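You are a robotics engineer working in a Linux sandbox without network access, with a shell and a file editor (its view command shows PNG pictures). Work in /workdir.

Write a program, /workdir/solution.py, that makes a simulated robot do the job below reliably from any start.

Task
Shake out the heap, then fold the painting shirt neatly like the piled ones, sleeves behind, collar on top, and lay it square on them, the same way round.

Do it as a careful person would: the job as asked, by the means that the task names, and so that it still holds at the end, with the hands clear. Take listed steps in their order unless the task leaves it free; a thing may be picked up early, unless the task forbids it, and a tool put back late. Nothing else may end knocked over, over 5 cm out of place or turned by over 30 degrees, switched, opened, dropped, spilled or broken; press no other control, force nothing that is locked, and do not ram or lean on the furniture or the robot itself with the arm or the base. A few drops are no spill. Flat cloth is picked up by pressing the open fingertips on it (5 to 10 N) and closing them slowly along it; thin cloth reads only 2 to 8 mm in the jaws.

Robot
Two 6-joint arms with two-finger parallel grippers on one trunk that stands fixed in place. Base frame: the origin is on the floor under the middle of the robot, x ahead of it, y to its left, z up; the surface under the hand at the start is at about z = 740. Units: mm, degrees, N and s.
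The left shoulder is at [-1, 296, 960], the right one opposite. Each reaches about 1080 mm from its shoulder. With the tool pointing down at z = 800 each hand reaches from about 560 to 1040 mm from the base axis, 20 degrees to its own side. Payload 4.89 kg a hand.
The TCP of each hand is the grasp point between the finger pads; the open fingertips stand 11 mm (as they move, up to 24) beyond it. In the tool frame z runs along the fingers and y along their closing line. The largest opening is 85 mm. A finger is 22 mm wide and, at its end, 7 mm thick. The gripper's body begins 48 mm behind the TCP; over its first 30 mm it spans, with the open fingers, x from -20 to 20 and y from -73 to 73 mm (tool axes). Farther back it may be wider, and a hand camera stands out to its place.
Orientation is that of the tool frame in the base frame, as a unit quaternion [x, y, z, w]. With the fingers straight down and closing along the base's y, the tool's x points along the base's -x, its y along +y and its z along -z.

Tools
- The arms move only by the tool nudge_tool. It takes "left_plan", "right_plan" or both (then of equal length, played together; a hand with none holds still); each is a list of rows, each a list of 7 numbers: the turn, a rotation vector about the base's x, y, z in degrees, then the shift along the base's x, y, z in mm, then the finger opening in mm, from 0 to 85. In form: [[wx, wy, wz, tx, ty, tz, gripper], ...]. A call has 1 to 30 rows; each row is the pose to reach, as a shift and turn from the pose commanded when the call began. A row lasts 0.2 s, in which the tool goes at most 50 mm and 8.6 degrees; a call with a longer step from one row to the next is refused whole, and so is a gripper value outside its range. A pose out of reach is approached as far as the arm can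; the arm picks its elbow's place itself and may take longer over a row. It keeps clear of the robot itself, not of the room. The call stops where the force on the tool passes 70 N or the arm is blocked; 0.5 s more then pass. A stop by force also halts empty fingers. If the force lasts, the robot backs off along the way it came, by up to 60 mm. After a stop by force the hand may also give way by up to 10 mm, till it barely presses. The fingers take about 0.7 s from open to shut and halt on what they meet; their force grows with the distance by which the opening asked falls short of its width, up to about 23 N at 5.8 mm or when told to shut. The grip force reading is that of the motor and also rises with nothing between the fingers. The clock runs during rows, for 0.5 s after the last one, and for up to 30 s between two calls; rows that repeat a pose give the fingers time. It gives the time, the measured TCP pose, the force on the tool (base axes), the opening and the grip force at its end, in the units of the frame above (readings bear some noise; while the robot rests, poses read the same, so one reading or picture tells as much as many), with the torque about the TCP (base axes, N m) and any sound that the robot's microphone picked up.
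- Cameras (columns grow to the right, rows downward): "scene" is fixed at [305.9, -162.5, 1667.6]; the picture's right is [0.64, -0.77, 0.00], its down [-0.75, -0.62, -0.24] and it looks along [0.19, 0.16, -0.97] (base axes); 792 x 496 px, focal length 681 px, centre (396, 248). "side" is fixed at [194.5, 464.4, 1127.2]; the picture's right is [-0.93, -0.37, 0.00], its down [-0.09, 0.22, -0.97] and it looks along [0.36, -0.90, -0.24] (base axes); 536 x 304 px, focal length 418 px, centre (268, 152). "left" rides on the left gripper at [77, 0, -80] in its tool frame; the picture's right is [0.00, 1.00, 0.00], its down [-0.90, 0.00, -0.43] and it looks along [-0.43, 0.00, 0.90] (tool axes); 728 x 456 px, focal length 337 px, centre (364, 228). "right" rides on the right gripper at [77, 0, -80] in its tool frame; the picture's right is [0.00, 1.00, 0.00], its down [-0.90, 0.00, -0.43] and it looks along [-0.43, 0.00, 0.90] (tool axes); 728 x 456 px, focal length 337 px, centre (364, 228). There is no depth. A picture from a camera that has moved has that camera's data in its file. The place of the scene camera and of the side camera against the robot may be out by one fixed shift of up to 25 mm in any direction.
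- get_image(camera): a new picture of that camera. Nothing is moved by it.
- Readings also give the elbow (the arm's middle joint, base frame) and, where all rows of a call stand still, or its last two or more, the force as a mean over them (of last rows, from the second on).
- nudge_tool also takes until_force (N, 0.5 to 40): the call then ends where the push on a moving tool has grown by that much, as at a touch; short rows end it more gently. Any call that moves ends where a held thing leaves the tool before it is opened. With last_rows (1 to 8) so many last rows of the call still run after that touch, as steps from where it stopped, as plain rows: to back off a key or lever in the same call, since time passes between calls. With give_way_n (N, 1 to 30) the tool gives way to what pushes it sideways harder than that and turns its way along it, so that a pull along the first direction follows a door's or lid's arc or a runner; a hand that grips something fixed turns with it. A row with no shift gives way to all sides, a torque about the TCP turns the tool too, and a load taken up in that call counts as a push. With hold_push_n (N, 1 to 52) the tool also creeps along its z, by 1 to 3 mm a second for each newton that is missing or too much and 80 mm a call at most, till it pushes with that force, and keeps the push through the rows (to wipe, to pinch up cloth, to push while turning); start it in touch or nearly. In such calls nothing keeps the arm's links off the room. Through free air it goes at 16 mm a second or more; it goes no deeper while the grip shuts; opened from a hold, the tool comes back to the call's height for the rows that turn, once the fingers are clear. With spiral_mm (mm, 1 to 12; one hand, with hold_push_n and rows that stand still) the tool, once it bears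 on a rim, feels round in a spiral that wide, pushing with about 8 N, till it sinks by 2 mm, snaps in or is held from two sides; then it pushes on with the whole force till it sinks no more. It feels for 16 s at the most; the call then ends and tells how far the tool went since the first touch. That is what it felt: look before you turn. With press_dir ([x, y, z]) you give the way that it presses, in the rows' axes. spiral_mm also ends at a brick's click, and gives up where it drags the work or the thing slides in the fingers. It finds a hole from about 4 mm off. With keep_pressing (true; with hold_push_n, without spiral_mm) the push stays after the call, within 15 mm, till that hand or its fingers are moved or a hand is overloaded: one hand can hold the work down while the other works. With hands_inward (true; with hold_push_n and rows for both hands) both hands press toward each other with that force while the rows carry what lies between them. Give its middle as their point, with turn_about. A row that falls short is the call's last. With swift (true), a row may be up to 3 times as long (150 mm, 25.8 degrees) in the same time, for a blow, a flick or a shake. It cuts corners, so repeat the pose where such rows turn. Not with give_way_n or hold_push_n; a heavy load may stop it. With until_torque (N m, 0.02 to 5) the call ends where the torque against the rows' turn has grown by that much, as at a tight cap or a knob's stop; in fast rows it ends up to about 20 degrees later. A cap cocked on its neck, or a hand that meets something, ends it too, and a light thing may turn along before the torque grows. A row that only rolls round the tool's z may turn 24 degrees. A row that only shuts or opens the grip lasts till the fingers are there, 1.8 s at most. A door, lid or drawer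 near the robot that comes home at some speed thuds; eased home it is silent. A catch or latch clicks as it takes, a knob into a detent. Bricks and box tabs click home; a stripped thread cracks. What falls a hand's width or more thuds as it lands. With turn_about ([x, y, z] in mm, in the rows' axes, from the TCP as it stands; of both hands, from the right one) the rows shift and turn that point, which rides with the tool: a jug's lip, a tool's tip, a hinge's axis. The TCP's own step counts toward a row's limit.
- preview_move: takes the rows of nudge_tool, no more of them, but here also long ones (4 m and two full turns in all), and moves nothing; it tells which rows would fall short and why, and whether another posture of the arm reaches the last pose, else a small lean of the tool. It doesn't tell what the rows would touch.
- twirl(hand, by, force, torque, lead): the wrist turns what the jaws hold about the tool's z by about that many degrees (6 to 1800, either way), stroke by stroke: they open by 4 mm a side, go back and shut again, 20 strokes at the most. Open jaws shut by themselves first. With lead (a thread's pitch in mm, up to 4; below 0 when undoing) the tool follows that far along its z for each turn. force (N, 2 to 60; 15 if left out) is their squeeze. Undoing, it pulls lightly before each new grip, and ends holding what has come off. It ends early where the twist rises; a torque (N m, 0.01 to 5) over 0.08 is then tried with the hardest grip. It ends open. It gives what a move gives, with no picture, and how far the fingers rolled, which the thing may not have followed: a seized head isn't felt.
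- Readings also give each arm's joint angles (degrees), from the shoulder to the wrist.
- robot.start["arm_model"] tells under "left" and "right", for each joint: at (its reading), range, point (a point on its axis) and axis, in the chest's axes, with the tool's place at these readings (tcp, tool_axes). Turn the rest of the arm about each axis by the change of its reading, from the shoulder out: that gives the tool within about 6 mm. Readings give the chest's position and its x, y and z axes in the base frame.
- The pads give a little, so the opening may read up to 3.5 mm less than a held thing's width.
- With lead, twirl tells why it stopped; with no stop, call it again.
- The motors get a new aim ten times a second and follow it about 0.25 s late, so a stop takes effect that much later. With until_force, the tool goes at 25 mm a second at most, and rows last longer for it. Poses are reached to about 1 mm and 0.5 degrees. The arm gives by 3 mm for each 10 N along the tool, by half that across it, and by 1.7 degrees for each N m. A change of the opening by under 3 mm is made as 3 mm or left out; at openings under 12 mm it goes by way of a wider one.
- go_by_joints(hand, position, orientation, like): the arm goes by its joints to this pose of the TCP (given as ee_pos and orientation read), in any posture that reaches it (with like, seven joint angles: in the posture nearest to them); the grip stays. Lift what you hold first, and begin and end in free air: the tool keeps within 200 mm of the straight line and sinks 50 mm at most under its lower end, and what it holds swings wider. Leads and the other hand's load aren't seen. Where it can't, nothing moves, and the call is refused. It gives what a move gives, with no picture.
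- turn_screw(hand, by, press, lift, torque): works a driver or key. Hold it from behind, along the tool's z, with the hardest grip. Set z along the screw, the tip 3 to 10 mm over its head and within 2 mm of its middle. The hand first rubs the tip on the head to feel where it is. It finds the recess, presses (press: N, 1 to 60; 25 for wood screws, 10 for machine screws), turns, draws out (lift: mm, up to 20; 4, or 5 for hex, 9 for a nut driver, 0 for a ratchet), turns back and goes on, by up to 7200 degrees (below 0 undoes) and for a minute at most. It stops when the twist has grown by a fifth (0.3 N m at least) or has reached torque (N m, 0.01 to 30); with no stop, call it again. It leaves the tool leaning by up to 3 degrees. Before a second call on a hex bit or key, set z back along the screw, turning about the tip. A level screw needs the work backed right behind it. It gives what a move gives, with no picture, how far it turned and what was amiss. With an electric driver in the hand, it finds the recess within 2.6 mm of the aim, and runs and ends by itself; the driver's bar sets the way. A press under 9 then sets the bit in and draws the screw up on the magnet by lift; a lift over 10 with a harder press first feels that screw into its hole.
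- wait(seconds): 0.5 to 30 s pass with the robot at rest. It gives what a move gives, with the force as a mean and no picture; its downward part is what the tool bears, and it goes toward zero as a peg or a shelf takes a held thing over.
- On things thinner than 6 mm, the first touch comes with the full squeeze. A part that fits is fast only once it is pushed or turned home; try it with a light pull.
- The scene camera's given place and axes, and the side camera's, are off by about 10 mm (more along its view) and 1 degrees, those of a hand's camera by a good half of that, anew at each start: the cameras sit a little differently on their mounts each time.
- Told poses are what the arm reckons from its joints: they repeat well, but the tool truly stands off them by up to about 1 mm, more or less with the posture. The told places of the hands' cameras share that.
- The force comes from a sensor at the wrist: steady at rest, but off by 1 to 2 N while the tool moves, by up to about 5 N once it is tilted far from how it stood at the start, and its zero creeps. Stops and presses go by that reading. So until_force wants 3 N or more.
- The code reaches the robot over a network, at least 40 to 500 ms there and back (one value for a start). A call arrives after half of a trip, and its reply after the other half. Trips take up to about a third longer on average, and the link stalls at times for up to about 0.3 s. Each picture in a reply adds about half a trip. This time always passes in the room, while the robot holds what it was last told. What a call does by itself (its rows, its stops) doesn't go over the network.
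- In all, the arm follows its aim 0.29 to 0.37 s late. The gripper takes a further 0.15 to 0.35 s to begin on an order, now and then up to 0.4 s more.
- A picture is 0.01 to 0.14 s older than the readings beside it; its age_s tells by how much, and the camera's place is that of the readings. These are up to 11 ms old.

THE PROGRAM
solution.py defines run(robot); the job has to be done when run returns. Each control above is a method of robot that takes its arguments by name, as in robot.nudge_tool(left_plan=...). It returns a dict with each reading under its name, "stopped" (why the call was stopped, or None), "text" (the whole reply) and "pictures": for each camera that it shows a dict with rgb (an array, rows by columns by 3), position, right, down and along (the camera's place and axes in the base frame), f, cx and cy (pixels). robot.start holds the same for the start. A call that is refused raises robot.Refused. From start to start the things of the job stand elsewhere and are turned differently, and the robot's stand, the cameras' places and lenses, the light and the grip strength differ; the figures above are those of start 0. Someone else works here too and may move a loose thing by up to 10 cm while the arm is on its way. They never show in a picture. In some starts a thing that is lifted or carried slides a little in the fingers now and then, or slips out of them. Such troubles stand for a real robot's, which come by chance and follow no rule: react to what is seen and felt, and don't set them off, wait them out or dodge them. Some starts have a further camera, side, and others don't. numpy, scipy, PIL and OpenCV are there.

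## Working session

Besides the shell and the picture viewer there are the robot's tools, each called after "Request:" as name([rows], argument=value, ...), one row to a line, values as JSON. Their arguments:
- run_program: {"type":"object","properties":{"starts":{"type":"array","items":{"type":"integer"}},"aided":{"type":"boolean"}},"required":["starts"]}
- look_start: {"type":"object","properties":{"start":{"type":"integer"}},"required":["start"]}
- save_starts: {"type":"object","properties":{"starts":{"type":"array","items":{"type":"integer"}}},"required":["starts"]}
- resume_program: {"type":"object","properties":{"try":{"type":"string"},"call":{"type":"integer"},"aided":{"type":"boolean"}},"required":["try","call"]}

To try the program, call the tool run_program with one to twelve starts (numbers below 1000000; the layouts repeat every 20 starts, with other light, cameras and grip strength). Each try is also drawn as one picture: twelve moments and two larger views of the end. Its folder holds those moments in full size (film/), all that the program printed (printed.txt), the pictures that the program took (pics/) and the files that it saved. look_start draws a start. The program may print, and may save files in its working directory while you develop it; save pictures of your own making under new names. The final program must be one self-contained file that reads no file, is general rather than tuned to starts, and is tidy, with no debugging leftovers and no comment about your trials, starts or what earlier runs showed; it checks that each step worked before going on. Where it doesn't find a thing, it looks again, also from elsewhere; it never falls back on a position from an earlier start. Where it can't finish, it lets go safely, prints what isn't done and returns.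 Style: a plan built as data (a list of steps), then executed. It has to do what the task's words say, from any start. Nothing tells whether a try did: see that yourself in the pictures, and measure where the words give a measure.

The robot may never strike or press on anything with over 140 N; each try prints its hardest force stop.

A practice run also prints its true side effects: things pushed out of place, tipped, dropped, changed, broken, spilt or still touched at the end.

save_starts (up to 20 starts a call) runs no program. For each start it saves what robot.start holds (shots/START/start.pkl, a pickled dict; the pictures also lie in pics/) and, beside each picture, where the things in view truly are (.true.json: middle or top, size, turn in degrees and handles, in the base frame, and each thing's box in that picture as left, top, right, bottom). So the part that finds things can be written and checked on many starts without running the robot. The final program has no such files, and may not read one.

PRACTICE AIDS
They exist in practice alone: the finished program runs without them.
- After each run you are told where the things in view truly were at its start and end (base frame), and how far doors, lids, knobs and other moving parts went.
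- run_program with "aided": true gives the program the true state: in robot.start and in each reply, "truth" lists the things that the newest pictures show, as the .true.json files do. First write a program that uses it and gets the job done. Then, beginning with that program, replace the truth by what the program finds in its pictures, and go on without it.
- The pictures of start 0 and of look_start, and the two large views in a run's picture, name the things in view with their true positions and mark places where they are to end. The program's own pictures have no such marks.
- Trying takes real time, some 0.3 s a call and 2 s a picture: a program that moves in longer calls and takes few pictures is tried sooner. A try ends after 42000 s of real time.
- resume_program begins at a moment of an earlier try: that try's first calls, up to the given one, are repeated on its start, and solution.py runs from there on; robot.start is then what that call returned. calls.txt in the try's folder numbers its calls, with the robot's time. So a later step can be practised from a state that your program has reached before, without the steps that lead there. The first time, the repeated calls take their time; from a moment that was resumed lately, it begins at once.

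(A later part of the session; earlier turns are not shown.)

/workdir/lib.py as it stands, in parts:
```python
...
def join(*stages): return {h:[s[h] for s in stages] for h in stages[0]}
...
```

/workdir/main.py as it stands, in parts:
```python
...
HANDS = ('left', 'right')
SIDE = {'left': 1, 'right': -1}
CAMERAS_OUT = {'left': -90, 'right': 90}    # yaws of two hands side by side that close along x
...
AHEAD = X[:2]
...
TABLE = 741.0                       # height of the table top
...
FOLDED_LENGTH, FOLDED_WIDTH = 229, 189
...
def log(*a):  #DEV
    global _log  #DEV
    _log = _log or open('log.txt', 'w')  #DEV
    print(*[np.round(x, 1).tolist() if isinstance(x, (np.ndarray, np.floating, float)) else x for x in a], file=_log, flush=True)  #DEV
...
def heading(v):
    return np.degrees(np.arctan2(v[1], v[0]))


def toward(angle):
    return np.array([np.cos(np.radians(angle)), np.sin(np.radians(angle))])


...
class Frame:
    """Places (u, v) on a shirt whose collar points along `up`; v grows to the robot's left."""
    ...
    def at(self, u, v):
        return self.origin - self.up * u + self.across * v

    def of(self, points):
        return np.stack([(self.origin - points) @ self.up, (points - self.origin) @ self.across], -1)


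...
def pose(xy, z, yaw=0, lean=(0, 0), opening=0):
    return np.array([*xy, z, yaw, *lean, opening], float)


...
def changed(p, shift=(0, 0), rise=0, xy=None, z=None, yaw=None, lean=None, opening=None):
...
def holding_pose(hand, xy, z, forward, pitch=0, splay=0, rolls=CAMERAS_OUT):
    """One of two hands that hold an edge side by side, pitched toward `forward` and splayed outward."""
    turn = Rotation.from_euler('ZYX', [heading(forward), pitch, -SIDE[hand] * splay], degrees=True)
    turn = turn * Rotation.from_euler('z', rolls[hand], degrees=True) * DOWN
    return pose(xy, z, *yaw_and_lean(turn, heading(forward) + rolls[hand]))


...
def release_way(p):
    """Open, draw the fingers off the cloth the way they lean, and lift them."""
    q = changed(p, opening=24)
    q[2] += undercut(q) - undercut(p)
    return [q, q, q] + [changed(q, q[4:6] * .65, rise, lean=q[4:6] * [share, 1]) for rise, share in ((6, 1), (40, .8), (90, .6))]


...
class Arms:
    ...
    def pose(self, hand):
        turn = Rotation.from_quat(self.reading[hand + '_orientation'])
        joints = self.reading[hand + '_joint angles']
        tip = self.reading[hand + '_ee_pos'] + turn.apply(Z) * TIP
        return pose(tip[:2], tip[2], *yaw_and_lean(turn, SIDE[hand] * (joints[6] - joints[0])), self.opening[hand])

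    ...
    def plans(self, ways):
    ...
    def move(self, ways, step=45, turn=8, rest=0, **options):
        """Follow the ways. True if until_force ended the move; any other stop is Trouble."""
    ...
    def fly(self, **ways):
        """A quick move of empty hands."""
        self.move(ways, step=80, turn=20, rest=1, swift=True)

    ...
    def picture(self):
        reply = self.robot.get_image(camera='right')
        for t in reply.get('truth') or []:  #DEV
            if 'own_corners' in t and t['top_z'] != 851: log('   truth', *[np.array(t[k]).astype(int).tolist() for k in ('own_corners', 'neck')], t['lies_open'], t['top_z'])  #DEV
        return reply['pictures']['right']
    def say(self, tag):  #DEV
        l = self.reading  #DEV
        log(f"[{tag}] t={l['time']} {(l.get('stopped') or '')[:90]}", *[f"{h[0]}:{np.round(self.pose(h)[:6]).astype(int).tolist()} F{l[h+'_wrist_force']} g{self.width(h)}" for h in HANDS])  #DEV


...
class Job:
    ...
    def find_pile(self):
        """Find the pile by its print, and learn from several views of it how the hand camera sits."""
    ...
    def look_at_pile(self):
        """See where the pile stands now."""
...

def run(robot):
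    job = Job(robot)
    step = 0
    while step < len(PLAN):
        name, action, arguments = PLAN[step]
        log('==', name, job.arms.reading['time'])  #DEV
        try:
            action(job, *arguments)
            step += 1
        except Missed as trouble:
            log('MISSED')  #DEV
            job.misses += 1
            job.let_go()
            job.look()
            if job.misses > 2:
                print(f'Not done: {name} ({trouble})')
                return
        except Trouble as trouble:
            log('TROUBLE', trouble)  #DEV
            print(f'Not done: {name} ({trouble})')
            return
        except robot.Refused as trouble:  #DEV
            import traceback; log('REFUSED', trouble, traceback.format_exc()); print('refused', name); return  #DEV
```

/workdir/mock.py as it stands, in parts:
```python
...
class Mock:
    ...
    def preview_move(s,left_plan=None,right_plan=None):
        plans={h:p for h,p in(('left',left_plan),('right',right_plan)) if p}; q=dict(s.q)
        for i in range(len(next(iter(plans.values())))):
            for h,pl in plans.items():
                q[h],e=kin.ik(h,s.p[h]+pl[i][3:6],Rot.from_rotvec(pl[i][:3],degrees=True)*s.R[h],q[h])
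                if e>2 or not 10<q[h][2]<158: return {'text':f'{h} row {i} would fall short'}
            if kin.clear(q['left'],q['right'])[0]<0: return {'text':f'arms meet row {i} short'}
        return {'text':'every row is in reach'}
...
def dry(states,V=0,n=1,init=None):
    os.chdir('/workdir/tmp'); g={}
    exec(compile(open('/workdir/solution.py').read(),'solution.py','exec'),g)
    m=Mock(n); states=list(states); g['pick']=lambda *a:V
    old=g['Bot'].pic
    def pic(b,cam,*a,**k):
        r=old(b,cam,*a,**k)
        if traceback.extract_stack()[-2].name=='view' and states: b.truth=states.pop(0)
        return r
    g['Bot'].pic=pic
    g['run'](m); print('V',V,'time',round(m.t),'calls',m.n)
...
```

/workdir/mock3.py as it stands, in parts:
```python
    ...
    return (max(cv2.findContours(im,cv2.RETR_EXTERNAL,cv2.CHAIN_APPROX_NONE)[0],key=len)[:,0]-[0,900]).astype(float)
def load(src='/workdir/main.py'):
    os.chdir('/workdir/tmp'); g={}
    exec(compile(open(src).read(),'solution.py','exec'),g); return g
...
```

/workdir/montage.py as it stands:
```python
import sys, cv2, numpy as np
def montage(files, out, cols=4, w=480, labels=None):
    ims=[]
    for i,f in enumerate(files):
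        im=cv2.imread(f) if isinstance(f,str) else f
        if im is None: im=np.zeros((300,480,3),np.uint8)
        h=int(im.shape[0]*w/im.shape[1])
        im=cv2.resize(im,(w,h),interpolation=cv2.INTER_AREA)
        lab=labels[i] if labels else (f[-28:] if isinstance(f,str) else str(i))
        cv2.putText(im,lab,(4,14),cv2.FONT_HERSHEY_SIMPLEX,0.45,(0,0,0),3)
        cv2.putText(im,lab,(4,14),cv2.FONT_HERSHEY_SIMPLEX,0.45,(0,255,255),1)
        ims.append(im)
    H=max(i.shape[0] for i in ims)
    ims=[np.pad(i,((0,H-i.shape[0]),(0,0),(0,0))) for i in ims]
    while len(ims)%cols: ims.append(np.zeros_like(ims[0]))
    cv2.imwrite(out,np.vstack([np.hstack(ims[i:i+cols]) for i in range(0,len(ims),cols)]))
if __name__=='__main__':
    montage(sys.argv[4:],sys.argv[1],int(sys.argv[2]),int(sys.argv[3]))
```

```bash
cd /workdir && python - <<'E'
import re
for n in sorted([0,5,11,16,19,1,9,18,2,3,4,7],key=lambda n:n%3):
    out=[]
    for l in open(f'runs/024_start{n}/log.txt'):
        if l.startswith('=='): out.append('|')
        m=re.match(r'\[(\w+)\].* g([\d.]+) r:.* g([\d.]+)',l)
        if m and m[1]!='taut': out.append(f"{m[1][0]}{m[2]}/{m[3]}")
    print(n,9+4*(n%3),' '.join(out))
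print()
for n in sorted([0,5,11,16,19,1,9,18,2,3,4,7],key=lambda n:n%3):
    print(n,9+4*(n%3))
    for l in open(f'runs/024_start{n}/log.txt'):
        if re.match(r'\s+(flat\?|frame|edges)',l): print(l.rstrip()[:200])
E
```

```text
0 9 | | p2.3/4.7 l2.3/2.3 p3.6/3.6 t3.1/3.6 p2.3/4.4 l2.3/4.4 p2.3/1.3 l2.1/1.3 | p2.1/1.3 S2.1/0.0
9 9 | | p2.3/2.3 l2.3/2.3 p3.1/2.7 t3.1/2.7 p3.1/2.7 l3.1/2.7 p1.6/1.6 l1.6/1.6 | p1.6/1.6 f1.6/1.2 | p0.0/2.3 | p2.0/2.3 f2.0/2.3 | p2.7/2.7 f2.7/2.7 | p6.6/8.6
18 9 | | p3.3/4.8 l2.9/2.4 p2.9/2.4 t2.4/2.4 p3.3/2.9 l3.3/2.9 p2.4/3.3 l2.4/2.9 | p2.4/1.5 f2.4/1.5 | p1.5/2.4 f0.9/2.4 | p2.9/2.4 f2.9/2.0 | p6.4/7.3 l5.5/6.8 | |
3 9 | | p2.0/3.5 l2.0/3.3 p2.4/2.9 t2.4/2.9 p2.9/2.9 l2.4/2.9 p1.5/1.5 l1.5/1.5 | p2.0/2.0 f2.0/1.5 | p1.5/2.0 f1.5/2.0 | p2.0/1.5 f1.5/0.4 | p6.4/6.8
16 13 | | p2.8/3.6 l2.8/3.2 p2.8/2.8 t2.8/2.8 p3.2/2.8 l2.8/2.8 p2.0/1.6 l2.0/0.8 | p2.4/2.0 f2.4/2.0 | p2.0/2.0 f1.6/2.0 | p2.4/1.2 S2.4/0.0
19 13 | | p2.2/3.0 l2.2/3.0 p3.3/3.0 t3.0/2.2 p3.0/5.5 l3.0/3.7 p2.2/1.5 l2.2/1.5 | p2.2/1.5 f2.2/1.9 | p1.9/1.9 f1.1/1.9 | p1.9/3.0 f1.5/3.0 | p4.8/5.9 l4.1/6.7 | |
1 13 | | p2.8/3.2 l2.8/3.2 p2.4/2.8 t2.0/2.4 p2.8/2.8 l2.8/2.8 p2.0/2.4 l1.6/2.4 | p2.4/2.0 f2.0/2.0 | p1.6/2.4 f1.6/2.4 | p2.8/2.8 f2.8/2.4 | p8.0/8.4 l7.2/7.6 | |
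4 13 | | p3.2/2.3 l3.2/2.3 p3.2/2.3 t3.2/2.3 p3.2/4.4 l3.2/3.9 p2.3/2.3 l2.3/2.3 | p2.1/2.1 f2.1/2.1 | p0.0/2.3 | p2.1/2.1 f2.1/2.1 | p3.2/2.3 f3.2/2.3 | p7.1/7.1 l6.4/6.0 | |
7 13 | | p3.5/2.5 l3.2/2.5 p3.2/2.8 l2.8/2.5 | p2.8/2.0 f2.8/2.0 | p2.0/2.5 f1.5/2.5 | p3.2/2.8 f3.2/2.5 | p7.5/7.5 l7.2/7.5 | |
5 17 | | p6.9/2.3 l2.3/2.3 p2.3/2.8 l2.3/2.3 | p2.8/2.3 f2.3/2.3 | p0.7/2.3 | p2.3/2.3 f2.3/2.1 | p2.3/2.8 f2.1/2.3 | p4.4/8.1 | p6.9/8.1 l4.8/7.1 | S85.1/85.1
11 17 | | p3.6/2.1 l3.6/2.1 p1.5/2.5 l1.5/2.5 | p2.9/1.5 f2.5/1.5 | p1.5/2.5 f1.1/2.5 | p4.0/2.9 f3.6/2.5 | p7.2/6.1 l6.5/5.1 | |
2 17 | | p1.9/2.9 l1.9/2.9 p2.9/2.4 t2.9/2.4 p1.9/3.6 l1.9/3.1 p2.4/2.4 l2.4/1.9 | p2.4/1.9 f2.4/2.4 | p1.9/2.4 f1.6/2.4 | p3.6/3.1 f3.6/2.9 | p7.2/7.9 l6.5/7.6 | |

0 9
   flat? [283.2, 9.2] -179.8 -179.5 425.8 147.7 167.1 [198.0, 202.6]
9 9
   flat? [274.2, -4.8] -179.5 -179.7 435.8 156.2 161.6 [204.6, 189.2]
   frame [274.9, -4.2] -180.0 436.1
   edges [[99, 99, 100, 100, 101, 103, 104, 106, 106, 106, 106, 105, 105]]
   frame [274.9, -4.0] -179.4 438.2
   edges [[99, 98, 98, 98, 99, 100, 102, 103, 103, 103, 103, 102, 103], [105, 108, 108, 107, 107, 107, 107, 106, 106, 105, 104, 103, 102]]
   frame [268.1, -4.4] 180.0 226.5
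   edges [[109, 108, 106, 106, 106, 106], [107, 107, 107, 106, 106, 106]]
18 9
   flat? [289.0, -6.0] -179.3 -180.0 429.9 157.6 161.3 [208.2, 191.6]
   frame [290.0, -4.5] -179.6 430.1
   edges [[101, 99, 98, 97, 96, 97, 98, 98, 99, 100, 99, 98, 99]]
   frame [290.8, -4.6] -179.5 433.2
   edges [[101, 98, 98, 97, 96, 96, 97, 98, 98, 99, 99, 98, 99], [105, 109, 110, 109, 109, 108, 107, 106, 105, 104, 102, 100, 97]]
   frame [281.3, -6.6] 179.8 224.7
   edges [[102, 103, 105, 106, 106, 106], [102, 104, 104, 105, 106, 106]]
3 9
   flat? [277.5, -14.0] -178.5 -179.5 430.2 157.2 162.4 [209.7, 188.6]
   frame [278.5, -13.3] -178.5 434.5
   edges [[98, 98, 99, 97, 97, 99, 99, 99, 100, 100, 99, 99, 98]]
   frame [278.0, -12.9] -178.4 438.1
   edges [[97, 97, 98, 97, 97, 98, 98, 99, 99, 99, 99, 98, 97], [99, 101, 101, 100, 100, 100, 101, 101, 100, 99, 98, 98, 98]]
   frame [263.9, -18.0] -174.4 236.1
   edges [[104, 104, 103, 104, 103, 103], [100, 107, 103, 106, 103, 102]]
16 13
   flat? [283.1, 29.3] 176.4 178.2 432.5 154.4 163.7 [215.5, 203.7]
   frame [284.1, 30.4] 175.6 433.7
   edges [[108, 105, 101, 100, 102, 103, 104, 104, 104, 104, 103, 102, 102]]
   frame [283.9, 29.6] 175.7 434.5
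   edges [[111, 108, 104, 100, 103, 104, 105, 105, 105, 105, 104, 104, 104], [106, 109, 110, 110, 110, 112, 112, 112, 111, 109, 108, 106, 102]]
19 13
   flat? [285.4, 16.7] 177.3 178.4 435.6 158.1 163.7 [200.8, 195.1]
   frame [286.3, 16.9] 177.4 436.7
   edges [[107, 105, 104, 102, 100, 101, 101, 101, 101, 101, 100, 100, 98]]
   frame [286.2, 18.3] 177.1 437.0
   edges [[106, 105, 104, 101, 100, 101, 101, 102, 102, 102, 102, 101, 100], [105, 107, 106, 105, 104, 105, 105, 105, 104, 103, 102, 101, 100]]
   frame [277.6, 17.0] 177.2 230.7
   edges [[113, 116, 113, 110, 106, 105], [104, 105, 105, 105, 105, 105]]
1 13
   flat? [281.6, -19.1] -177.2 -178.3 433.7 157.2 163.3 [207.3, 196.1]
   frame [282.7, -18.1] -178.0 434.7
   edges [[105, 104, 103, 101, 101, 103, 104, 105, 105, 106, 106, 105, 103]]
   frame [282.5, -18.0] -177.7 438.0
   edges [[105, 104, 102, 101, 100, 101, 102, 103, 103, 104, 103, 103, 101], [100, 103, 104, 104, 104, 105, 105, 106, 106, 105, 105, 103, 101]]
   frame [269.8, -22.1] -176.4 232.6
   edges [[111, 110, 111, 111, 109, 108], [104, 105, 106, 108, 108, 108]]
4 13
   flat? [290.3, -2.7] -179.4 179.3 430.8 155.0 162.5 [201.6, 198.3]
   frame [291.5, -2.1] -179.4 431.6
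   edges [[107, 105, 104, 102, 100, 101, 101, 101, 101, 100, 99, 99, 98]]
   frame [291.5, -1.5] 179.8 432.5
   edges [[107, 105, 104, 103, 102, 103, 104, 104, 104, 104, 103, 102, 104], [103, 106, 107, 107, 107, 107, 107, 107, 107, 106, 106, 105, 102]]
   frame [287.0, -2.4] -178.9 222.1
   edges [[107, 107, 106, 107, 108, 109], [109, 110, 109, 109, 108, 107]]
7 13
   flat? [287.7, -3.2] -179.5 -178.6 434.4 157.3 163.1 [206.9, 197.8]
   frame [289.5, -1.9] -179.9 434.5
   edges [[100, 98, 98, 96, 95, 95, 95, 96, 97, 97, 97, 97, 95]]
   frame [289.9, -1.8] 179.9 435.2
   edges [[100, 98, 99, 97, 96, 96, 96, 97, 98, 98, 98, 98, 96], [100, 99, 101, 102, 102, 102, 102, 102, 101, 101, 100, 98, 97]]
   frame [281.0, -3.0] -179.8 227.0
   edges [[103, 104, 103, 103, 103, 103], [100, 99, 101, 102, 103, 103]]
5 17
   flat? [297.3, -26.1] -177.1 -179.8 424.8 156.5 165.8 [193.1, 193.2]
   frame [298.3, -24.8] -177.7 432.3
   edges [[119, 116, 115, 113, 111, 111, 111, 110, 109, 107, 105, 101, 97]]
   frame [298.5, -25.4] -177.7 433.9
   edges [[119, 117, 115, 114, 111, 111, 111, 111, 110, 108, 105, 101, 98], [111, 107, 108, 108, 107, 107, 106, 106, 105, 104, 104, 102, 97]]
   frame [290.6, -23.3] -178.4 232.5
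   edges [[119, 118, 116, 114, 111, 111], [110, 108, 110, 110, 111, 111]]
11 17
   flat? [284.0, -16.0] -177.6 -179.0 429.4 158.3 162.0 [209.0, 200.2]
   frame [285.2, -16.0] -177.2 430.5
   edges [[105, 102, 102, 101, 100, 101, 100, 100, 100, 99, 99, 98, 98]]
   frame [285.6, -15.3] -177.6 432.0
   edges [[105, 102, 102, 101, 100, 101, 101, 101, 101, 100, 100, 99, 99], [106, 107, 107, 108, 108, 109, 108, 107, 107, 106, 104, 101, 98]]
   frame [275.5, -18.8] -176.0 227.2
   edges [[106, 105, 105, 106, 107, 109], [112, 112, 112, 111, 109, 107]]
2 17
   flat? [293.3, 6.3] 179.2 -180.0 426.8 153.9 163.7 [228.7, 197.2]
   frame [294.9, 7.5] 179.5 432.0
   edges [[107, 106, 104, 102, 101, 101, 101, 102, 102, 102, 100, 99, 100]]
   frame [294.6, 7.4] 179.3 433.4
   edges [[108, 106, 105, 103, 101, 102, 103, 103, 104, 103, 102, 102, 102], [105, 106, 107, 106, 105, 106, 106, 107, 107, 106, 104, 103, 101]]
   frame [288.7, 8.1] 179.1 225.3
   edges [[108, 108, 106, 107, 108, 109], [105, 105, 106, 107, 108, 109]]
```

```bash
cd /workdir && python -c "
from montage import montage
import glob
fs=[];ls=[]
for n in [0,9,18,3,16,19]:
    f=sorted(glob.glob(f'runs/024_start{n}/top*.jpg'))
    if n==0: f=f[-1:]+['x']*3
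    elif n==16: f=f[-3:]+['x']
    else: f=f[-4:]
    fs+=f; ls+=[str(n)]*4
montage(fs,'tmp/m.png',8,240,ls)
fs=[];ls=[]
for n in [1,4,7,2,11,5]:
    f=sorted(glob.glob(f'runs/024_start{n}/top*.jpg'))
    f=f[-5:-1] if n==5 else f[-4:]
    fs+=f; ls+=[str(n)]*4
montage(fs,'tmp/m2.png',8,240,ls)
import cv2,numpy as np
cv2.imwrite('tmp/m.png',np.vstack([cv2.imread('tmp/m.png'),cv2.imread('tmp/m2.png')]))
"
```

```text
[ WARN:0@0.012] global loadsave.cpp:275 findDecoder imread_('x'): can't open/read file: check file path/integrity
[ WARN:0@0.012] global loadsave.cpp:275 findDecoder imread_('x'): can't open/read file: check file path/integrity
[ WARN:0@0.012] global loadsave.cpp:275 findDecoder imread_('x'): can't open/read file: check file path/integrity
[ WARN:0@0.043] global loadsave.cpp:275 findDecoder imread_('x'): can't open/read file: check file path/integrity
```

View /workdir/tmp/m.png

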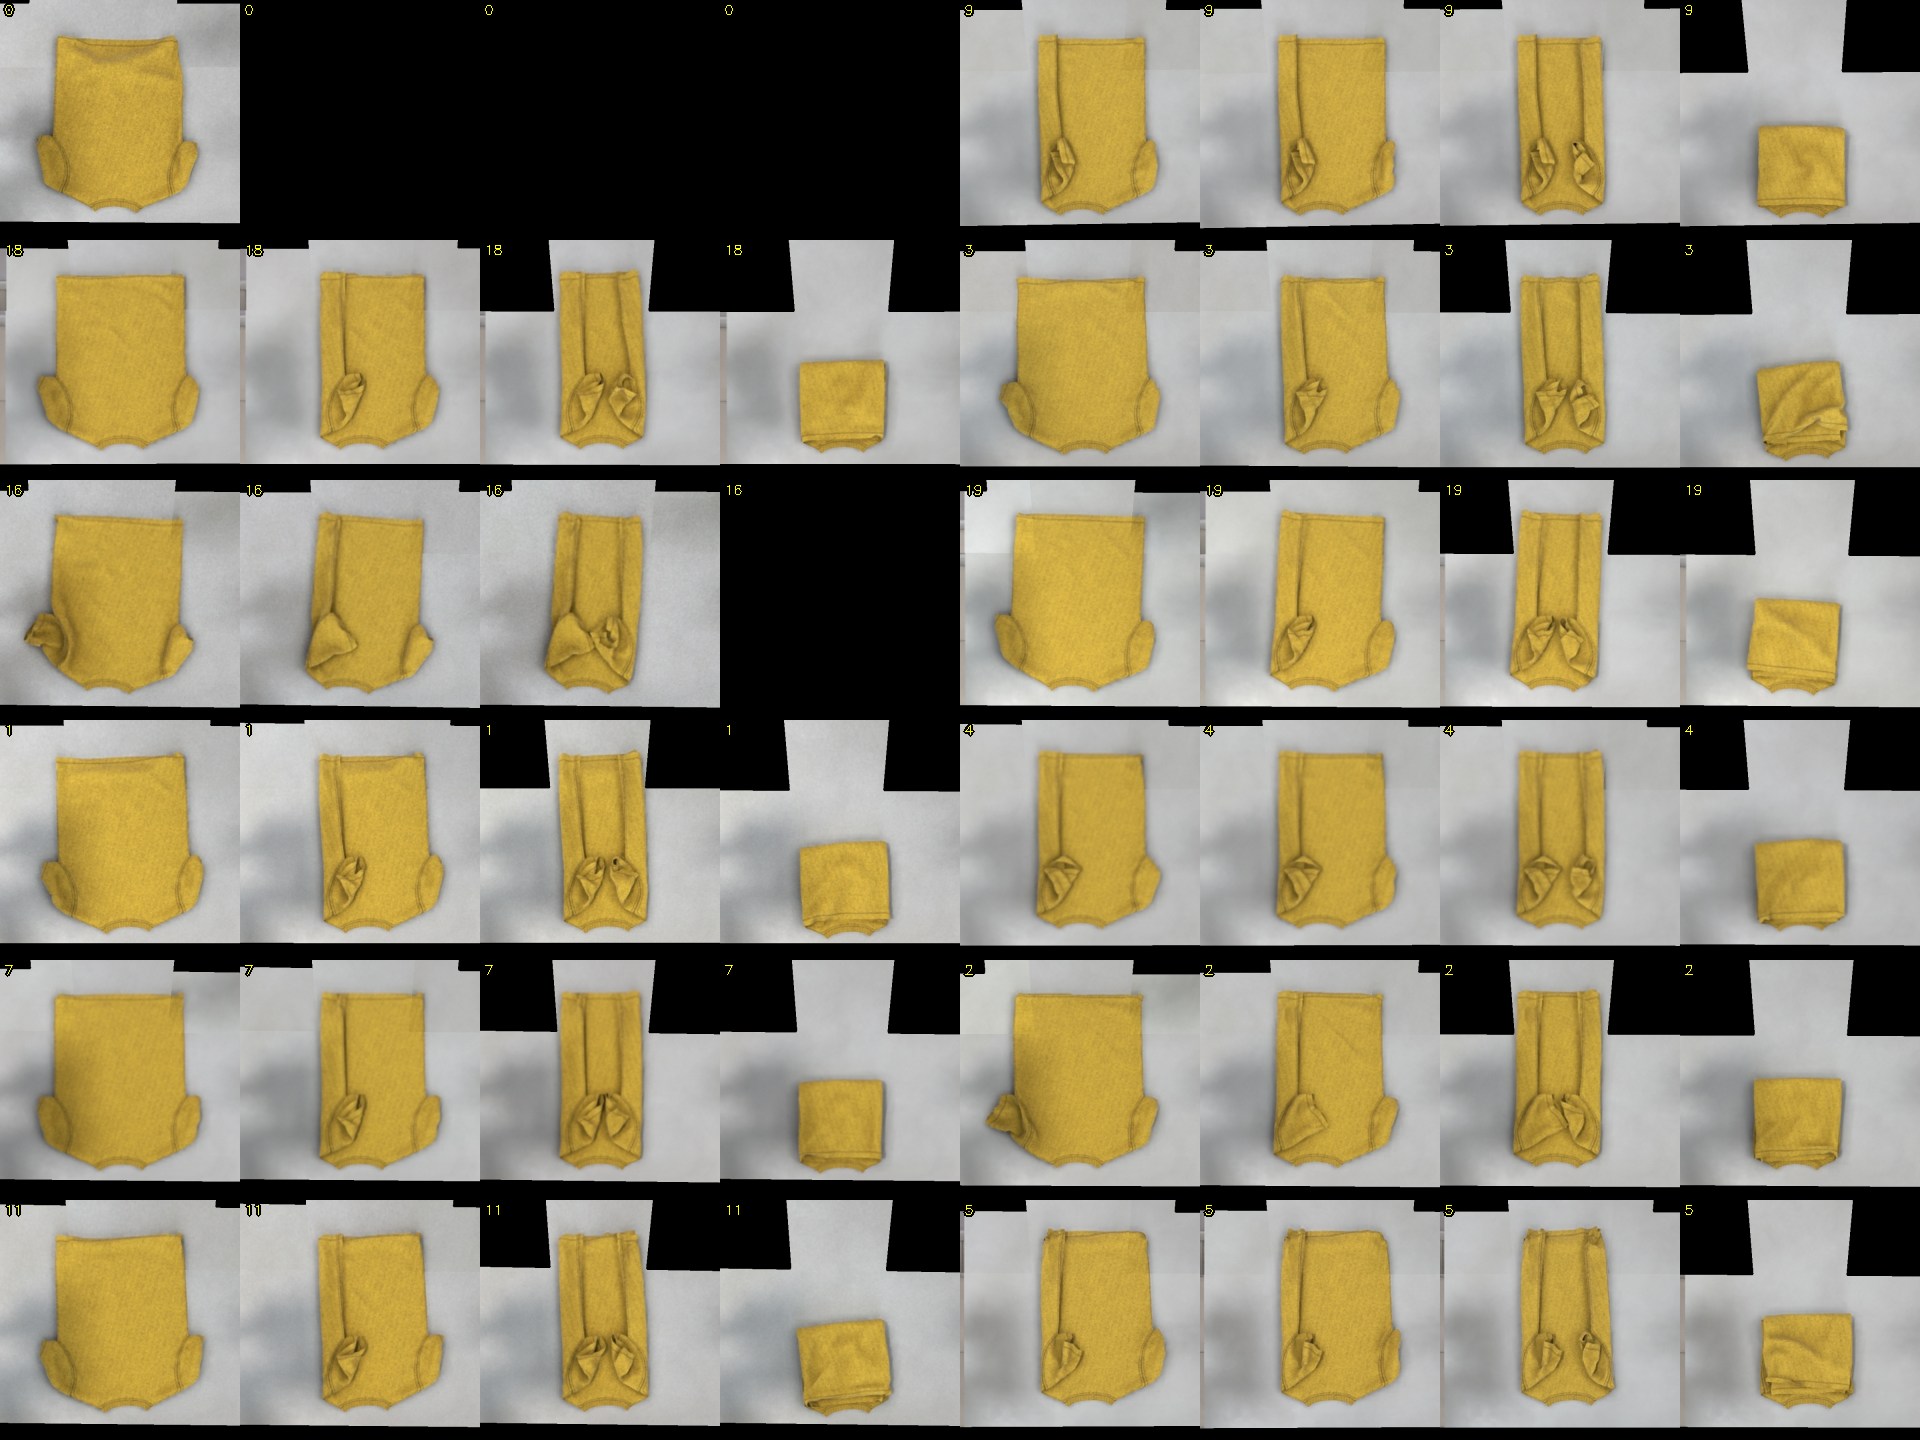

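```bash
cd /workdir && python -c "
from montage import montage
ns=[5,0,9,19]
montage([f'shots/{n}/pics/000_scene.png' for n in ns],'tmp/m.png',2,792,[str(n) for n in ns])
"; grep -A16 'taut. t=2' runs/024_start9/log.txt | tail -16 | cut -c1-200 | head -8
```

```text
(no output)
```

View /workdir/tmp/m.png

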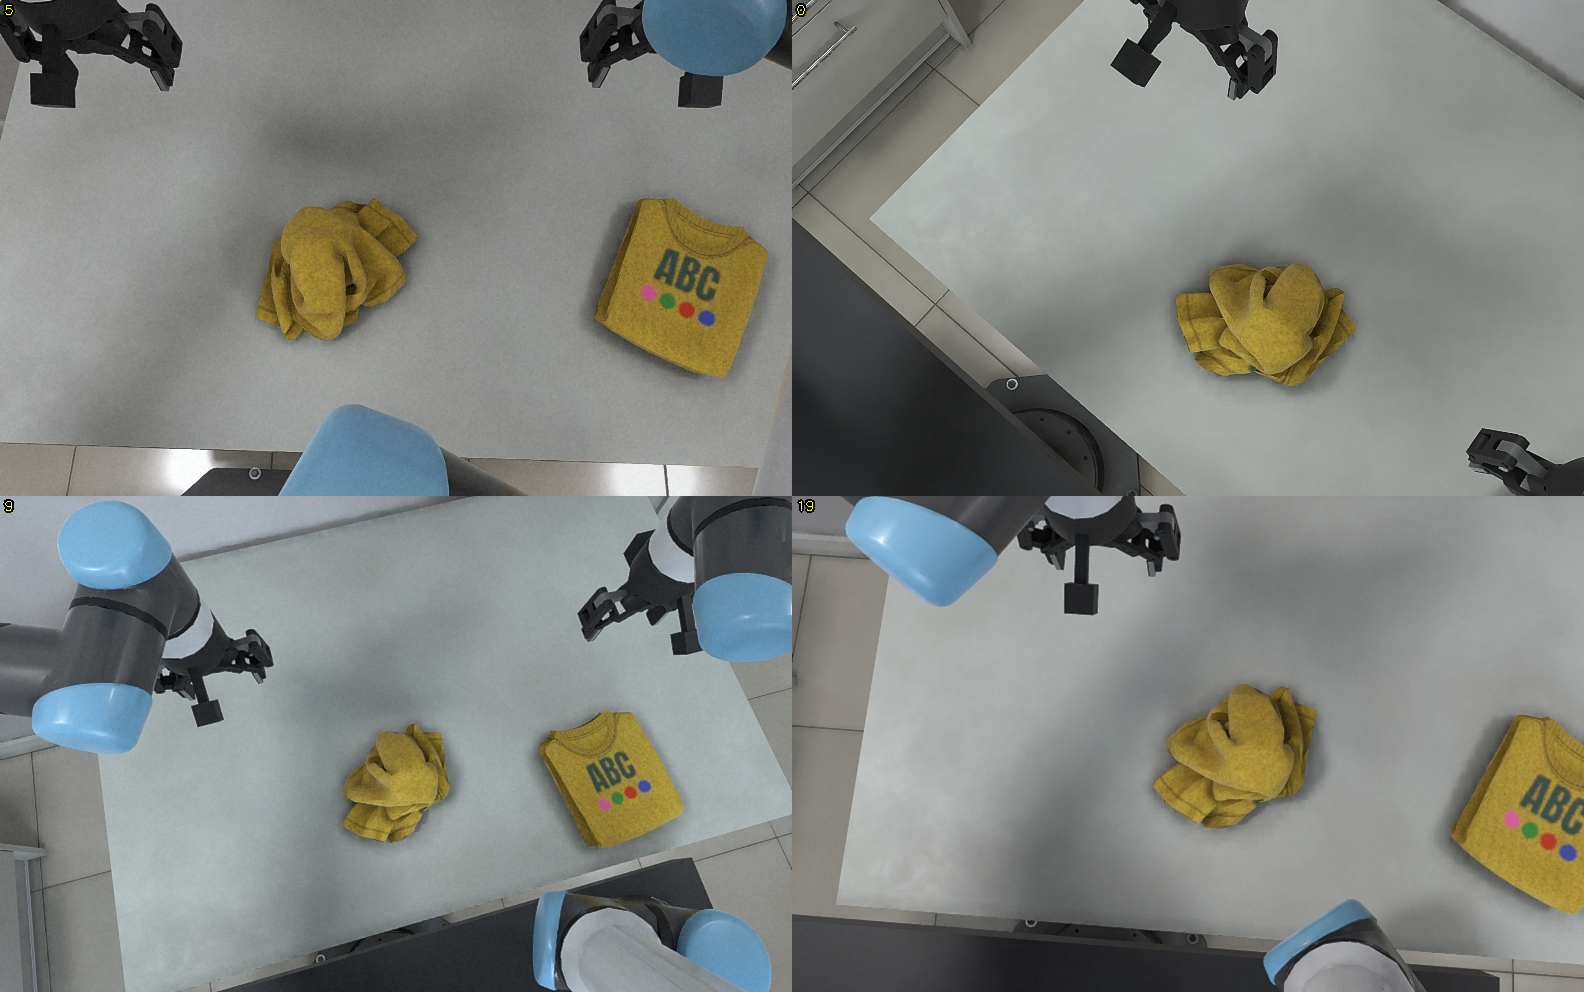

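```bash
cd /workdir && cp main.py main_v2.py && cat > exp_prev.py <<'E'

PILES = {0:(446,-648,-104),1:(409,-575,-74),2:(403,-513,-56),3:(382,-560,-75),4:(355,-460,-85),5:(466,-688,-114),6:(372,-481,-102),7:(356,-473,-92),8:(394,-504,-80),9:(329,-493,-82),10:(385,-490,-105),11:(405,-538,-121),12:(400,-414,-95),13:(356,-520,-69),14:(369,-368,-78),15:(408,-458,-80),16:(416,-637,-98),17:(358,-544,-75),18:(400,-629,-80),19:(374,-635,-118)}

def swung(pile, angle, radius=300):
    pivot, up = pile.at(FOLDED_LENGTH / 2 + radius, 0), toward(heading(pile.up) + angle)
    return Frame(pivot + up * (FOLDED_LENGTH / 2 + radius), up)

def way_on(pile, hand, first, last, top=775):
    hanging = 178
    end = pile.at(46, SIDE[hand] * 82)
    way = [holding_pose(hand, end - pile.up * (hanging + 8) * back, top + 14 + hanging * up, pile.up,
                        *(np.array(last) + np.subtract(first, last) * back))
           for back, up in ((1, 1.15), (1, .97), (.7, .83), (.4, .56), (.27, .39), (.15, .22), (.05, .04), (0, 0))]
    return [changed(way[0], (130, 100))] + way

def push(job, angle):
    arms, side = job.arms, -np.sign(angle)
    def pusher(share, gap, rise=0):
        pile = swung(job.pile, angle * share)
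        out = pile.across * side
        p = pose(pile.at(FOLDED_LENGTH / 2 - 25, side * (FOLDED_WIDTH / 2 + 8 + gap)), TABLE + 13 + rise, heading(pile.up) + 90 * side, out * 45, 85)
        return p
    arms.fly(right=[changed(arms.pose('right'), z=max(960, arms.pose('right')[2])), pusher(0, 60, 170)])
    arms.move({'right': [pusher(0, 45, 30), pusher(0, 35)]})
    arms.say('ready'); arms.picture()
    arms.move({'right': [pusher(s, 0) for s in np.linspace(0, 1, 7)]}, step=14, rest=1)
    arms.say('pushed'); arms.picture()
    arms.move({'right': [pusher(1, 40, 10), pusher(1, 60, 170)]})

def run(robot):
    import re
    job = Job(robot); arms = job.arms; n = job.n % 20
    order = [0, 5, 16, 19, 11, 18, 9, 17, 1, 2, 3, 4]
    k = order.index(n)
    if k < 6:
        job.find_pile()
        old = job.pile
        angle = (30, 40, 25, 30, 15, 15)[k]
        push(job, angle)
        want = job.pile = swung(old, angle)
        job.look_at_pile()
        log('out error', want.of(job.pile.at(115, 0)) - (115, 0), heading(job.pile.up) - heading(want.up))
        job.pile = want
        push(job, -angle)
        job.pile = old
        job.look_at_pile()
        log('back error', old.of(job.pile.at(115, 0)) - (115, 0), heading(job.pile.up) - heading(old.up))
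    arms.fly(**{h: pose((450, SIDE[h] * 230), 990, CAMERAS_OUT[h], opening=44) for h in HANDS})
    arms.move({h: holding_pose(h, (490, SIDE[h] * 85), 986, AHEAD, 0, 10) for h in HANDS})
    mine = [n] if k < 6 else [n] + [[6, 13], [7], [8, 14], [10], [12], [15]][k - 6]
    for m in mine:
        x, y, yaw = PILES[m]; up = toward(yaw + 90); pile0 = Frame(np.array([x, y]) + up * 114.5, up)
        for angle in ((0, 10, 20, 30, 40, 50) if k < 6 else (0, 10, 20, 30)):
            pile = swung(pile0, angle); res = []
            for first, rp, last in (((25, 10), 25, (42, 10)), ((45, 10), 45, (42, 10)), ((58, 10), 58, (42, 20)), ((58, 10), 40, (42, 20)), ((70, 10), 58, (42, 20)),
                                    ((60, 25), 45, (38, 28)), ((45, 28), 45, (38, 28)), ((45, 28), 25, (32, 28))):
                ways = {'left': way_on(pile, 'left', first, last), 'right': way_on(pile, 'right', (rp, 10), (42, 10))}
                text = robot.preview_move(**arms.plans({h: w + release_way(w[-1])[3:] for h, w in ways.items()}))['text']
                r = ';'.join(f"{a[0]}{b.replace(' ', '')}:{'arm' if 'other arm' in c else 'J' + c[6] if c.startswith('joint') else c[:18]}/{d}" for a, b, c, d in
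                             re.findall(r'(\w+) hand would fall short: row ([\d, ]+) \(row \d+: ([^;]*); short by (\d+)', text))
                res.append(r or ('OK' if 'short' not in text else text[:80]))
            log('PV', m, angle, ' | '.join(res))
            if res[:3].count('OK') >= 2: break
E
python - <<'E'
s=open('/workdir/main.py').read()
s=s[:s.index('def run(robot):')]+open('/workdir/exp_prev.py').read()
open('/workdir/solution.py','w').write(s)
E
python -c "import ast;ast.parse(open('/workdir/solution.py').read())"; grep -n preview runs/024_start9/log.txt | head -8 | cut -c1-200
```

```text
2:   preview right hand would fall short: row 1 (row 1: the arm would meet the robot's body; short by 36.0 mm and 18.0 degrees; another posture of the arm reaches 
81:   preview left hand would fall short: row 1 (row 1: the arm would meet the other arm; short by 111.0 mm and 5.0 degrees; no clear posture reaches the last pose 
82:   preview left hand would fall short: row 1 (row 1: the arm would meet the other arm; short by 90.0 mm and 7.0 degrees; no clear posture reaches the last pose f
83:   preview left hand would fall short: row 1 (row 1: the arm would meet the other arm; short by 61.0 mm and 6.0 degrees; no clear posture reaches the last pose f
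84:   preview left hand would fall short: row 1 (row 1: the arm would meet the other arm; short by 95.0 mm and 8.0 degrees; no clear posture reaches the last pose f
85:   preview left hand would fall short: row 1 (row 1: the arm would meet the other arm; short by 84.0 mm and 9.0 degrees; no clear posture reaches the last pose f
86:   preview left hand would fall short: row 1 (row 1: the arm would meet the other arm; short by 116.0 mm and 10.0 degrees; another posture of the arm reaches the
87:   preview left hand would fall short: row 1 (row 1: the arm would meet the other arm; short by 116.0 mm and 10.0 degrees; another posture of the arm reaches the
```

Request:
run_program(starts=[0,5,16,19,11,18,9,17,1,2,3,4], aided=true)

```text
start 0: the program ran to its end; ended at 55 s after 85 calls; force stops 0; side effects: none; picture: runs/025_start0/film.png
truly, at the start (base frame, mm): yellow painting shirt middle [467.0, -179.0, 772.0], its own corners (two of the hem, then the upper outer ends) [[546.0, -174.0, 741.0], [474.0, -183.0, 741.0], [418.0, -81.0, 741.0], [522.0, -256.0, 741.0]], the middle of its top edge [383.0, -157.0, 745.0], 20% lying open; folded painting shirt middle [446.0, -648.0, 771.0], turned -104.0 degrees; folded painting shirt middle [456.0, -648.0, 750.0], turned -107.0 degrees
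truly, at the end (base frame, mm): yellow painting shirt middle [467.0, -179.0, 772.0], its own corners (two of the hem, then the upper outer ends) [[546.0, -174.0, 741.0], [474.0, -183.0, 741.0], [418.0, -81.0, 741.0], [522.0, -256.0, 741.0]], the middle of its top edge [383.0, -157.0, 745.0], 20% lying open

start 5: the program ran to its end; ended at 70 s after 93 calls; force stops 0; side effects: none; picture: runs/025_start5/film.png
truly, at the start (base frame, mm): yellow painting shirt middle [473.0, -211.0, 772.0], its own corners (two of the hem, then the upper outer ends) [[394.0, -215.0, 741.0], [466.0, -207.0, 741.0], [523.0, -309.0, 741.0], [418.0, -134.0, 741.0]], the middle of its top edge [557.0, -233.0, 745.0], 20% lying open; folded painting shirt middle [466.0, -688.0, 771.0], turned -114.0 degrees; folded painting shirt middle [475.0, -684.0, 750.0], turned -117.0 degrees
truly, at the end (base frame, mm): yellow painting shirt middle [473.0, -211.0, 771.0], its own corners (two of the hem, then the upper outer ends) [[394.0, -215.0, 741.0], [466.0, -207.0, 741.0], [523.0, -309.0, 741.0], [418.0, -134.0, 741.0]], the middle of its top edge [557.0, -233.0, 745.0], 20% lying open

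start 16: the program ran to its end; ended at 49 s after 77 calls; force stops 0; side effects: none; picture: runs/025_start16/film.png
truly, at the start (base frame, mm): yellow painting shirt middle [417.0, -129.0, 772.0], its own corners (two of the hem, then the upper outer ends) [[496.0, -125.0, 741.0], [424.0, -133.0, 741.0], [368.0, -31.0, 741.0], [472.0, -206.0, 741.0]], the middle of its top edge [333.0, -107.0, 745.0], 20% lying open; folded painting shirt middle [416.0, -637.0, 771.0], turned -98.0 degrees; folded painting shirt middle [426.0, -640.0, 750.0], turned -101.0 degrees
truly, at the end (base frame, mm): yellow painting shirt middle [417.0, -129.0, 772.0], its own corners (two of the hem, then the upper outer ends) [[496.0, -125.0, 741.0], [424.0, -133.0, 741.0], [368.0, -31.0, 741.0], [472.0, -206.0, 741.0]], the middle of its top edge [333.0, -107.0, 745.0], 20% lying open

start 19: the program ran to its end; ended at 93 s after 85 calls; force stops 0; side effects: none; picture: runs/025_start19/film.png
truly, at the start (base frame, mm): yellow painting shirt middle [417.0, -229.0, 772.0], its own corners (two of the hem, then the upper outer ends) [[496.0, -225.0, 741.0], [424.0, -233.0, 741.0], [368.0, -131.0, 741.0], [472.0, -306.0, 741.0]], the middle of its top edge [333.0, -207.0, 745.0], 20% lying open; folded painting shirt middle [374.0, -635.0, 771.0], turned -118.0 degrees; folded painting shirt middle [382.0, -632.0, 750.0], turned -120.0 degrees
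truly, at the end (base frame, mm): yellow painting shirt middle [418.0, -234.0, 766.0], its own corners (two of the hem, then the upper outer ends) [[496.0, -225.0, 741.0], [424.0, -233.0, 741.0], [367.0, -131.0, 741.0], [472.0, -306.0, 741.0]], the middle of its top edge [332.0, -206.0, 745.0], 20% lying open

start 11: the program ran to its end; ended at 67 s after 85 calls; force stops 0; side effects: none; picture: runs/025_start11/film.png
truly, at the start (base frame, mm): yellow painting shirt middle [423.0, -111.0, 772.0], its own corners (two of the hem, then the upper outer ends) [[344.0, -115.0, 741.0], [416.0, -107.0, 741.0], [472.0, -209.0, 741.0], [368.0, -34.0, 741.0]], the middle of its top edge [507.0, -133.0, 745.0], 20% lying open; folded painting shirt middle [405.0, -538.0, 771.0], turned -121.0 degrees; folded painting shirt middle [413.0, -536.0, 750.0], turned -123.0 degrees
truly, at the end (base frame, mm): yellow painting shirt middle [423.0, -111.0, 772.0], its own corners (two of the hem, then the upper outer ends) [[344.0, -115.0, 741.0], [416.0, -107.0, 741.0], [472.0, -209.0, 741.0], [368.0, -34.0, 741.0]], the middle of its top edge [507.0, -133.0, 745.0], 20% lying open

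start 18: the program crashed; ended at 48 s after 36 calls; force stops 0; side effects: shirt pile was pushed out of place; picture: runs/025_start18/film.png
truly, at the start (base frame, mm): yellow painting shirt middle [417.0, -229.0, 772.0], its own corners (two of the hem, then the upper outer ends) [[496.0, -224.0, 741.0], [424.0, -233.0, 741.0], [368.0, -131.0, 741.0], [472.0, -306.0, 741.0]], the middle of its top edge [333.0, -207.0, 745.0], 20% lying open; folded painting shirt middle [400.0, -629.0, 771.0], turned -80.0 degrees; folded painting shirt middle [411.0, -617.0, 750.0], turned -82.0 degrees
truly, at the end (base frame, mm): yellow painting shirt middle [417.0, -229.0, 772.0], its own corners (two of the hem, then the upper outer ends) [[496.0, -224.0, 741.0], [424.0, -233.0, 741.0], [368.0, -131.0, 741.0], [472.0, -306.0, 741.0]], the middle of its top edge [333.0, -207.0, 745.0], 20% lying open; folded painting shirt middle [372.0, -568.0, 771.0], turned -62.0 degrees; folded painting shirt middle [390.0, -574.0, 750.0], turned -71.0 degrees
Traceback (most recent call last):
  File "solution.py", line 942, in run
    push(job, -angle)
    ~~~~^^^^^^^^^^^^^
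  File "solution.py", line 922, in push
    arms.move({'right': [pusher(0, 45, 30), pusher(0, 35)]})
    ~~~~~~~~~^^^^^^^^^^^^^^^^^^^^^^^^^^^^^^^^^^^^^^^^^^^^^^^
  File "solution.py", line 228, in move
    raise Trouble(f'the {hand} hand fell short')
<run_path>.Trouble: the right hand fell short

start 9: the program ran to its end; ended at 21 s after 42 calls; force stops 0; side effects: none; picture: runs/025_start9/film.png
truly, at the start (base frame, mm): yellow painting shirt middle [417.0, -129.0, 772.0], its own corners (two of the hem, then the upper outer ends) [[496.0, -124.0, 741.0], [424.0, -133.0, 741.0], [368.0, -31.0, 741.0], [472.0, -206.0, 741.0]], the middle of its top edge [333.0, -107.0, 745.0], 20% lying open; folded painting shirt middle [329.0, -493.0, 771.0], turned -82.0 degrees; folded painting shirt middle [341.0, -483.0, 750.0], turned -85.0 degrees
truly, at the end (base frame, mm): yellow painting shirt middle [417.0, -129.0, 772.0], its own corners (two of the hem, then the upper outer ends) [[496.0, -124.0, 741.0], [424.0, -133.0, 741.0], [368.0, -31.0, 741.0], [472.0, -206.0, 741.0]], the middle of its top edge [333.0, -107.0, 745.0], 20% lying open

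start 17: the program ran to its end; ended at 5 s after 26 calls; force stops 0; side effects: none; picture: runs/025_start17/film.png
truly, at the start (base frame, mm): yellow painting shirt middle [417.0, -129.0, 772.0], its own corners (two of the hem, then the upper outer ends) [[496.0, -124.0, 741.0], [424.0, -133.0, 741.0], [368.0, -31.0, 741.0], [472.0, -206.0, 741.0]], the middle of its top edge [333.0, -107.0, 745.0], 20% lying open; folded painting shirt middle [358.0, -544.0, 771.0], turned -75.0 degrees; folded painting shirt middle [368.0, -532.0, 750.0], turned -77.0 degrees
truly, at the end (base frame, mm): yellow painting shirt middle [417.0, -129.0, 772.0], its own corners (two of the hem, then the upper outer ends) [[496.0, -124.0, 741.0], [424.0, -133.0, 741.0], [368.0, -31.0, 741.0], [472.0, -206.0, 741.0]], the middle of its top edge [333.0, -107.0, 745.0], 20% lying open

start 1: the program ran to its end; ended at 11 s after 42 calls; force stops 0; side effects: none; picture: runs/025_start1/film.png
truly, at the start (base frame, mm): yellow painting shirt middle [417.0, -129.0, 772.0], its own corners (two of the hem, then the upper outer ends) [[496.0, -124.0, 741.0], [424.0, -133.0, 741.0], [368.0, -31.0, 741.0], [472.0, -206.0, 741.0]], the middle of its top edge [333.0, -107.0, 745.0], 20% lying open; folded painting shirt middle [409.0, -575.0, 771.0], turned -74.0 degrees; folded painting shirt middle [419.0, -563.0, 750.0], turned -77.0 degrees
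truly, at the end (base frame, mm): yellow painting shirt middle [417.0, -129.0, 772.0], its own corners (two of the hem, then the upper outer ends) [[496.0, -124.0, 741.0], [424.0, -133.0, 741.0], [368.0, -31.0, 741.0], [472.0, -206.0, 741.0]], the middle of its top edge [333.0, -107.0, 745.0], 20% lying open

start 2: the program ran to its end; ended at 12 s after 34 calls; force stops 0; side effects: none; picture: runs/025_start2/film.png
truly, at the start (base frame, mm): yellow painting shirt middle [417.0, -129.0, 772.0], its own corners (two of the hem, then the upper outer ends) [[496.0, -125.0, 741.0], [424.0, -133.0, 741.0], [368.0, -31.0, 741.0], [472.0, -206.0, 741.0]], the middle of its top edge [333.0, -107.0, 745.0], 20% lying open; folded painting shirt middle [403.0, -513.0, 771.0], turned -56.0 degrees; folded painting shirt middle [408.0, -508.0, 750.0], turned -59.0 degrees
truly, at the end (base frame, mm): yellow painting shirt middle [417.0, -129.0, 772.0], its own corners (two of the hem, then the upper outer ends) [[496.0, -125.0, 741.0], [424.0, -133.0, 741.0], [368.0, -31.0, 741.0], [472.0, -206.0, 741.0]], the middle of its top edge [333.0, -107.0, 745.0], 20% lying open

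start 3: the program ran to its end; ended at 6 s after 34 calls; force stops 0; side effects: none; picture: runs/025_start3/film.png
truly, at the start (base frame, mm): yellow painting shirt middle [417.0, -129.0, 772.0], its own corners (two of the hem, then the upper outer ends) [[496.0, -124.0, 741.0], [424.0, -133.0, 741.0], [368.0, -31.0, 741.0], [472.0, -206.0, 741.0]], the middle of its top edge [333.0, -107.0, 745.0], 20% lying open; folded painting shirt middle [382.0, -560.0, 771.0], turned -75.0 degrees; folded painting shirt middle [392.0, -548.0, 750.0], turned -78.0 degrees
truly, at the end (base frame, mm): yellow painting shirt middle [417.0, -129.0, 772.0], its own corners (two of the hem, then the upper outer ends) [[496.0, -124.0, 741.0], [424.0, -133.0, 741.0], [368.0, -31.0, 741.0], [472.0, -206.0, 741.0]], the middle of its top edge [333.0, -107.0, 745.0], 20% lying open

start 4: the program ran to its end; ended at 6 s after 18 calls; force stops 0; side effects: none; picture: runs/025_start4/film.png
truly, at the start (base frame, mm): yellow painting shirt middle [417.0, -129.0, 772.0], its own corners (two of the hem, then the upper outer ends) [[496.0, -124.0, 741.0], [424.0, -133.0, 741.0], [368.0, -31.0, 741.0], [472.0, -206.0, 741.0]], the middle of its top edge [333.0, -107.0, 745.0], 20% lying open; folded painting shirt middle [355.0, -460.0, 771.0], turned -85.0 degrees; folded painting shirt middle [367.0, -452.0, 750.0], turned -87.0 degrees
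truly, at the end (base frame, mm): yellow painting shirt middle [417.0, -129.0, 772.0], its own corners (two of the hem, then the upper outer ends) [[496.0, -124.0, 741.0], [424.0, -133.0, 741.0], [368.0, -31.0, 741.0], [472.0, -206.0, 741.0]], the middle of its top edge [333.0, -107.0, 745.0], 20% lying open
```

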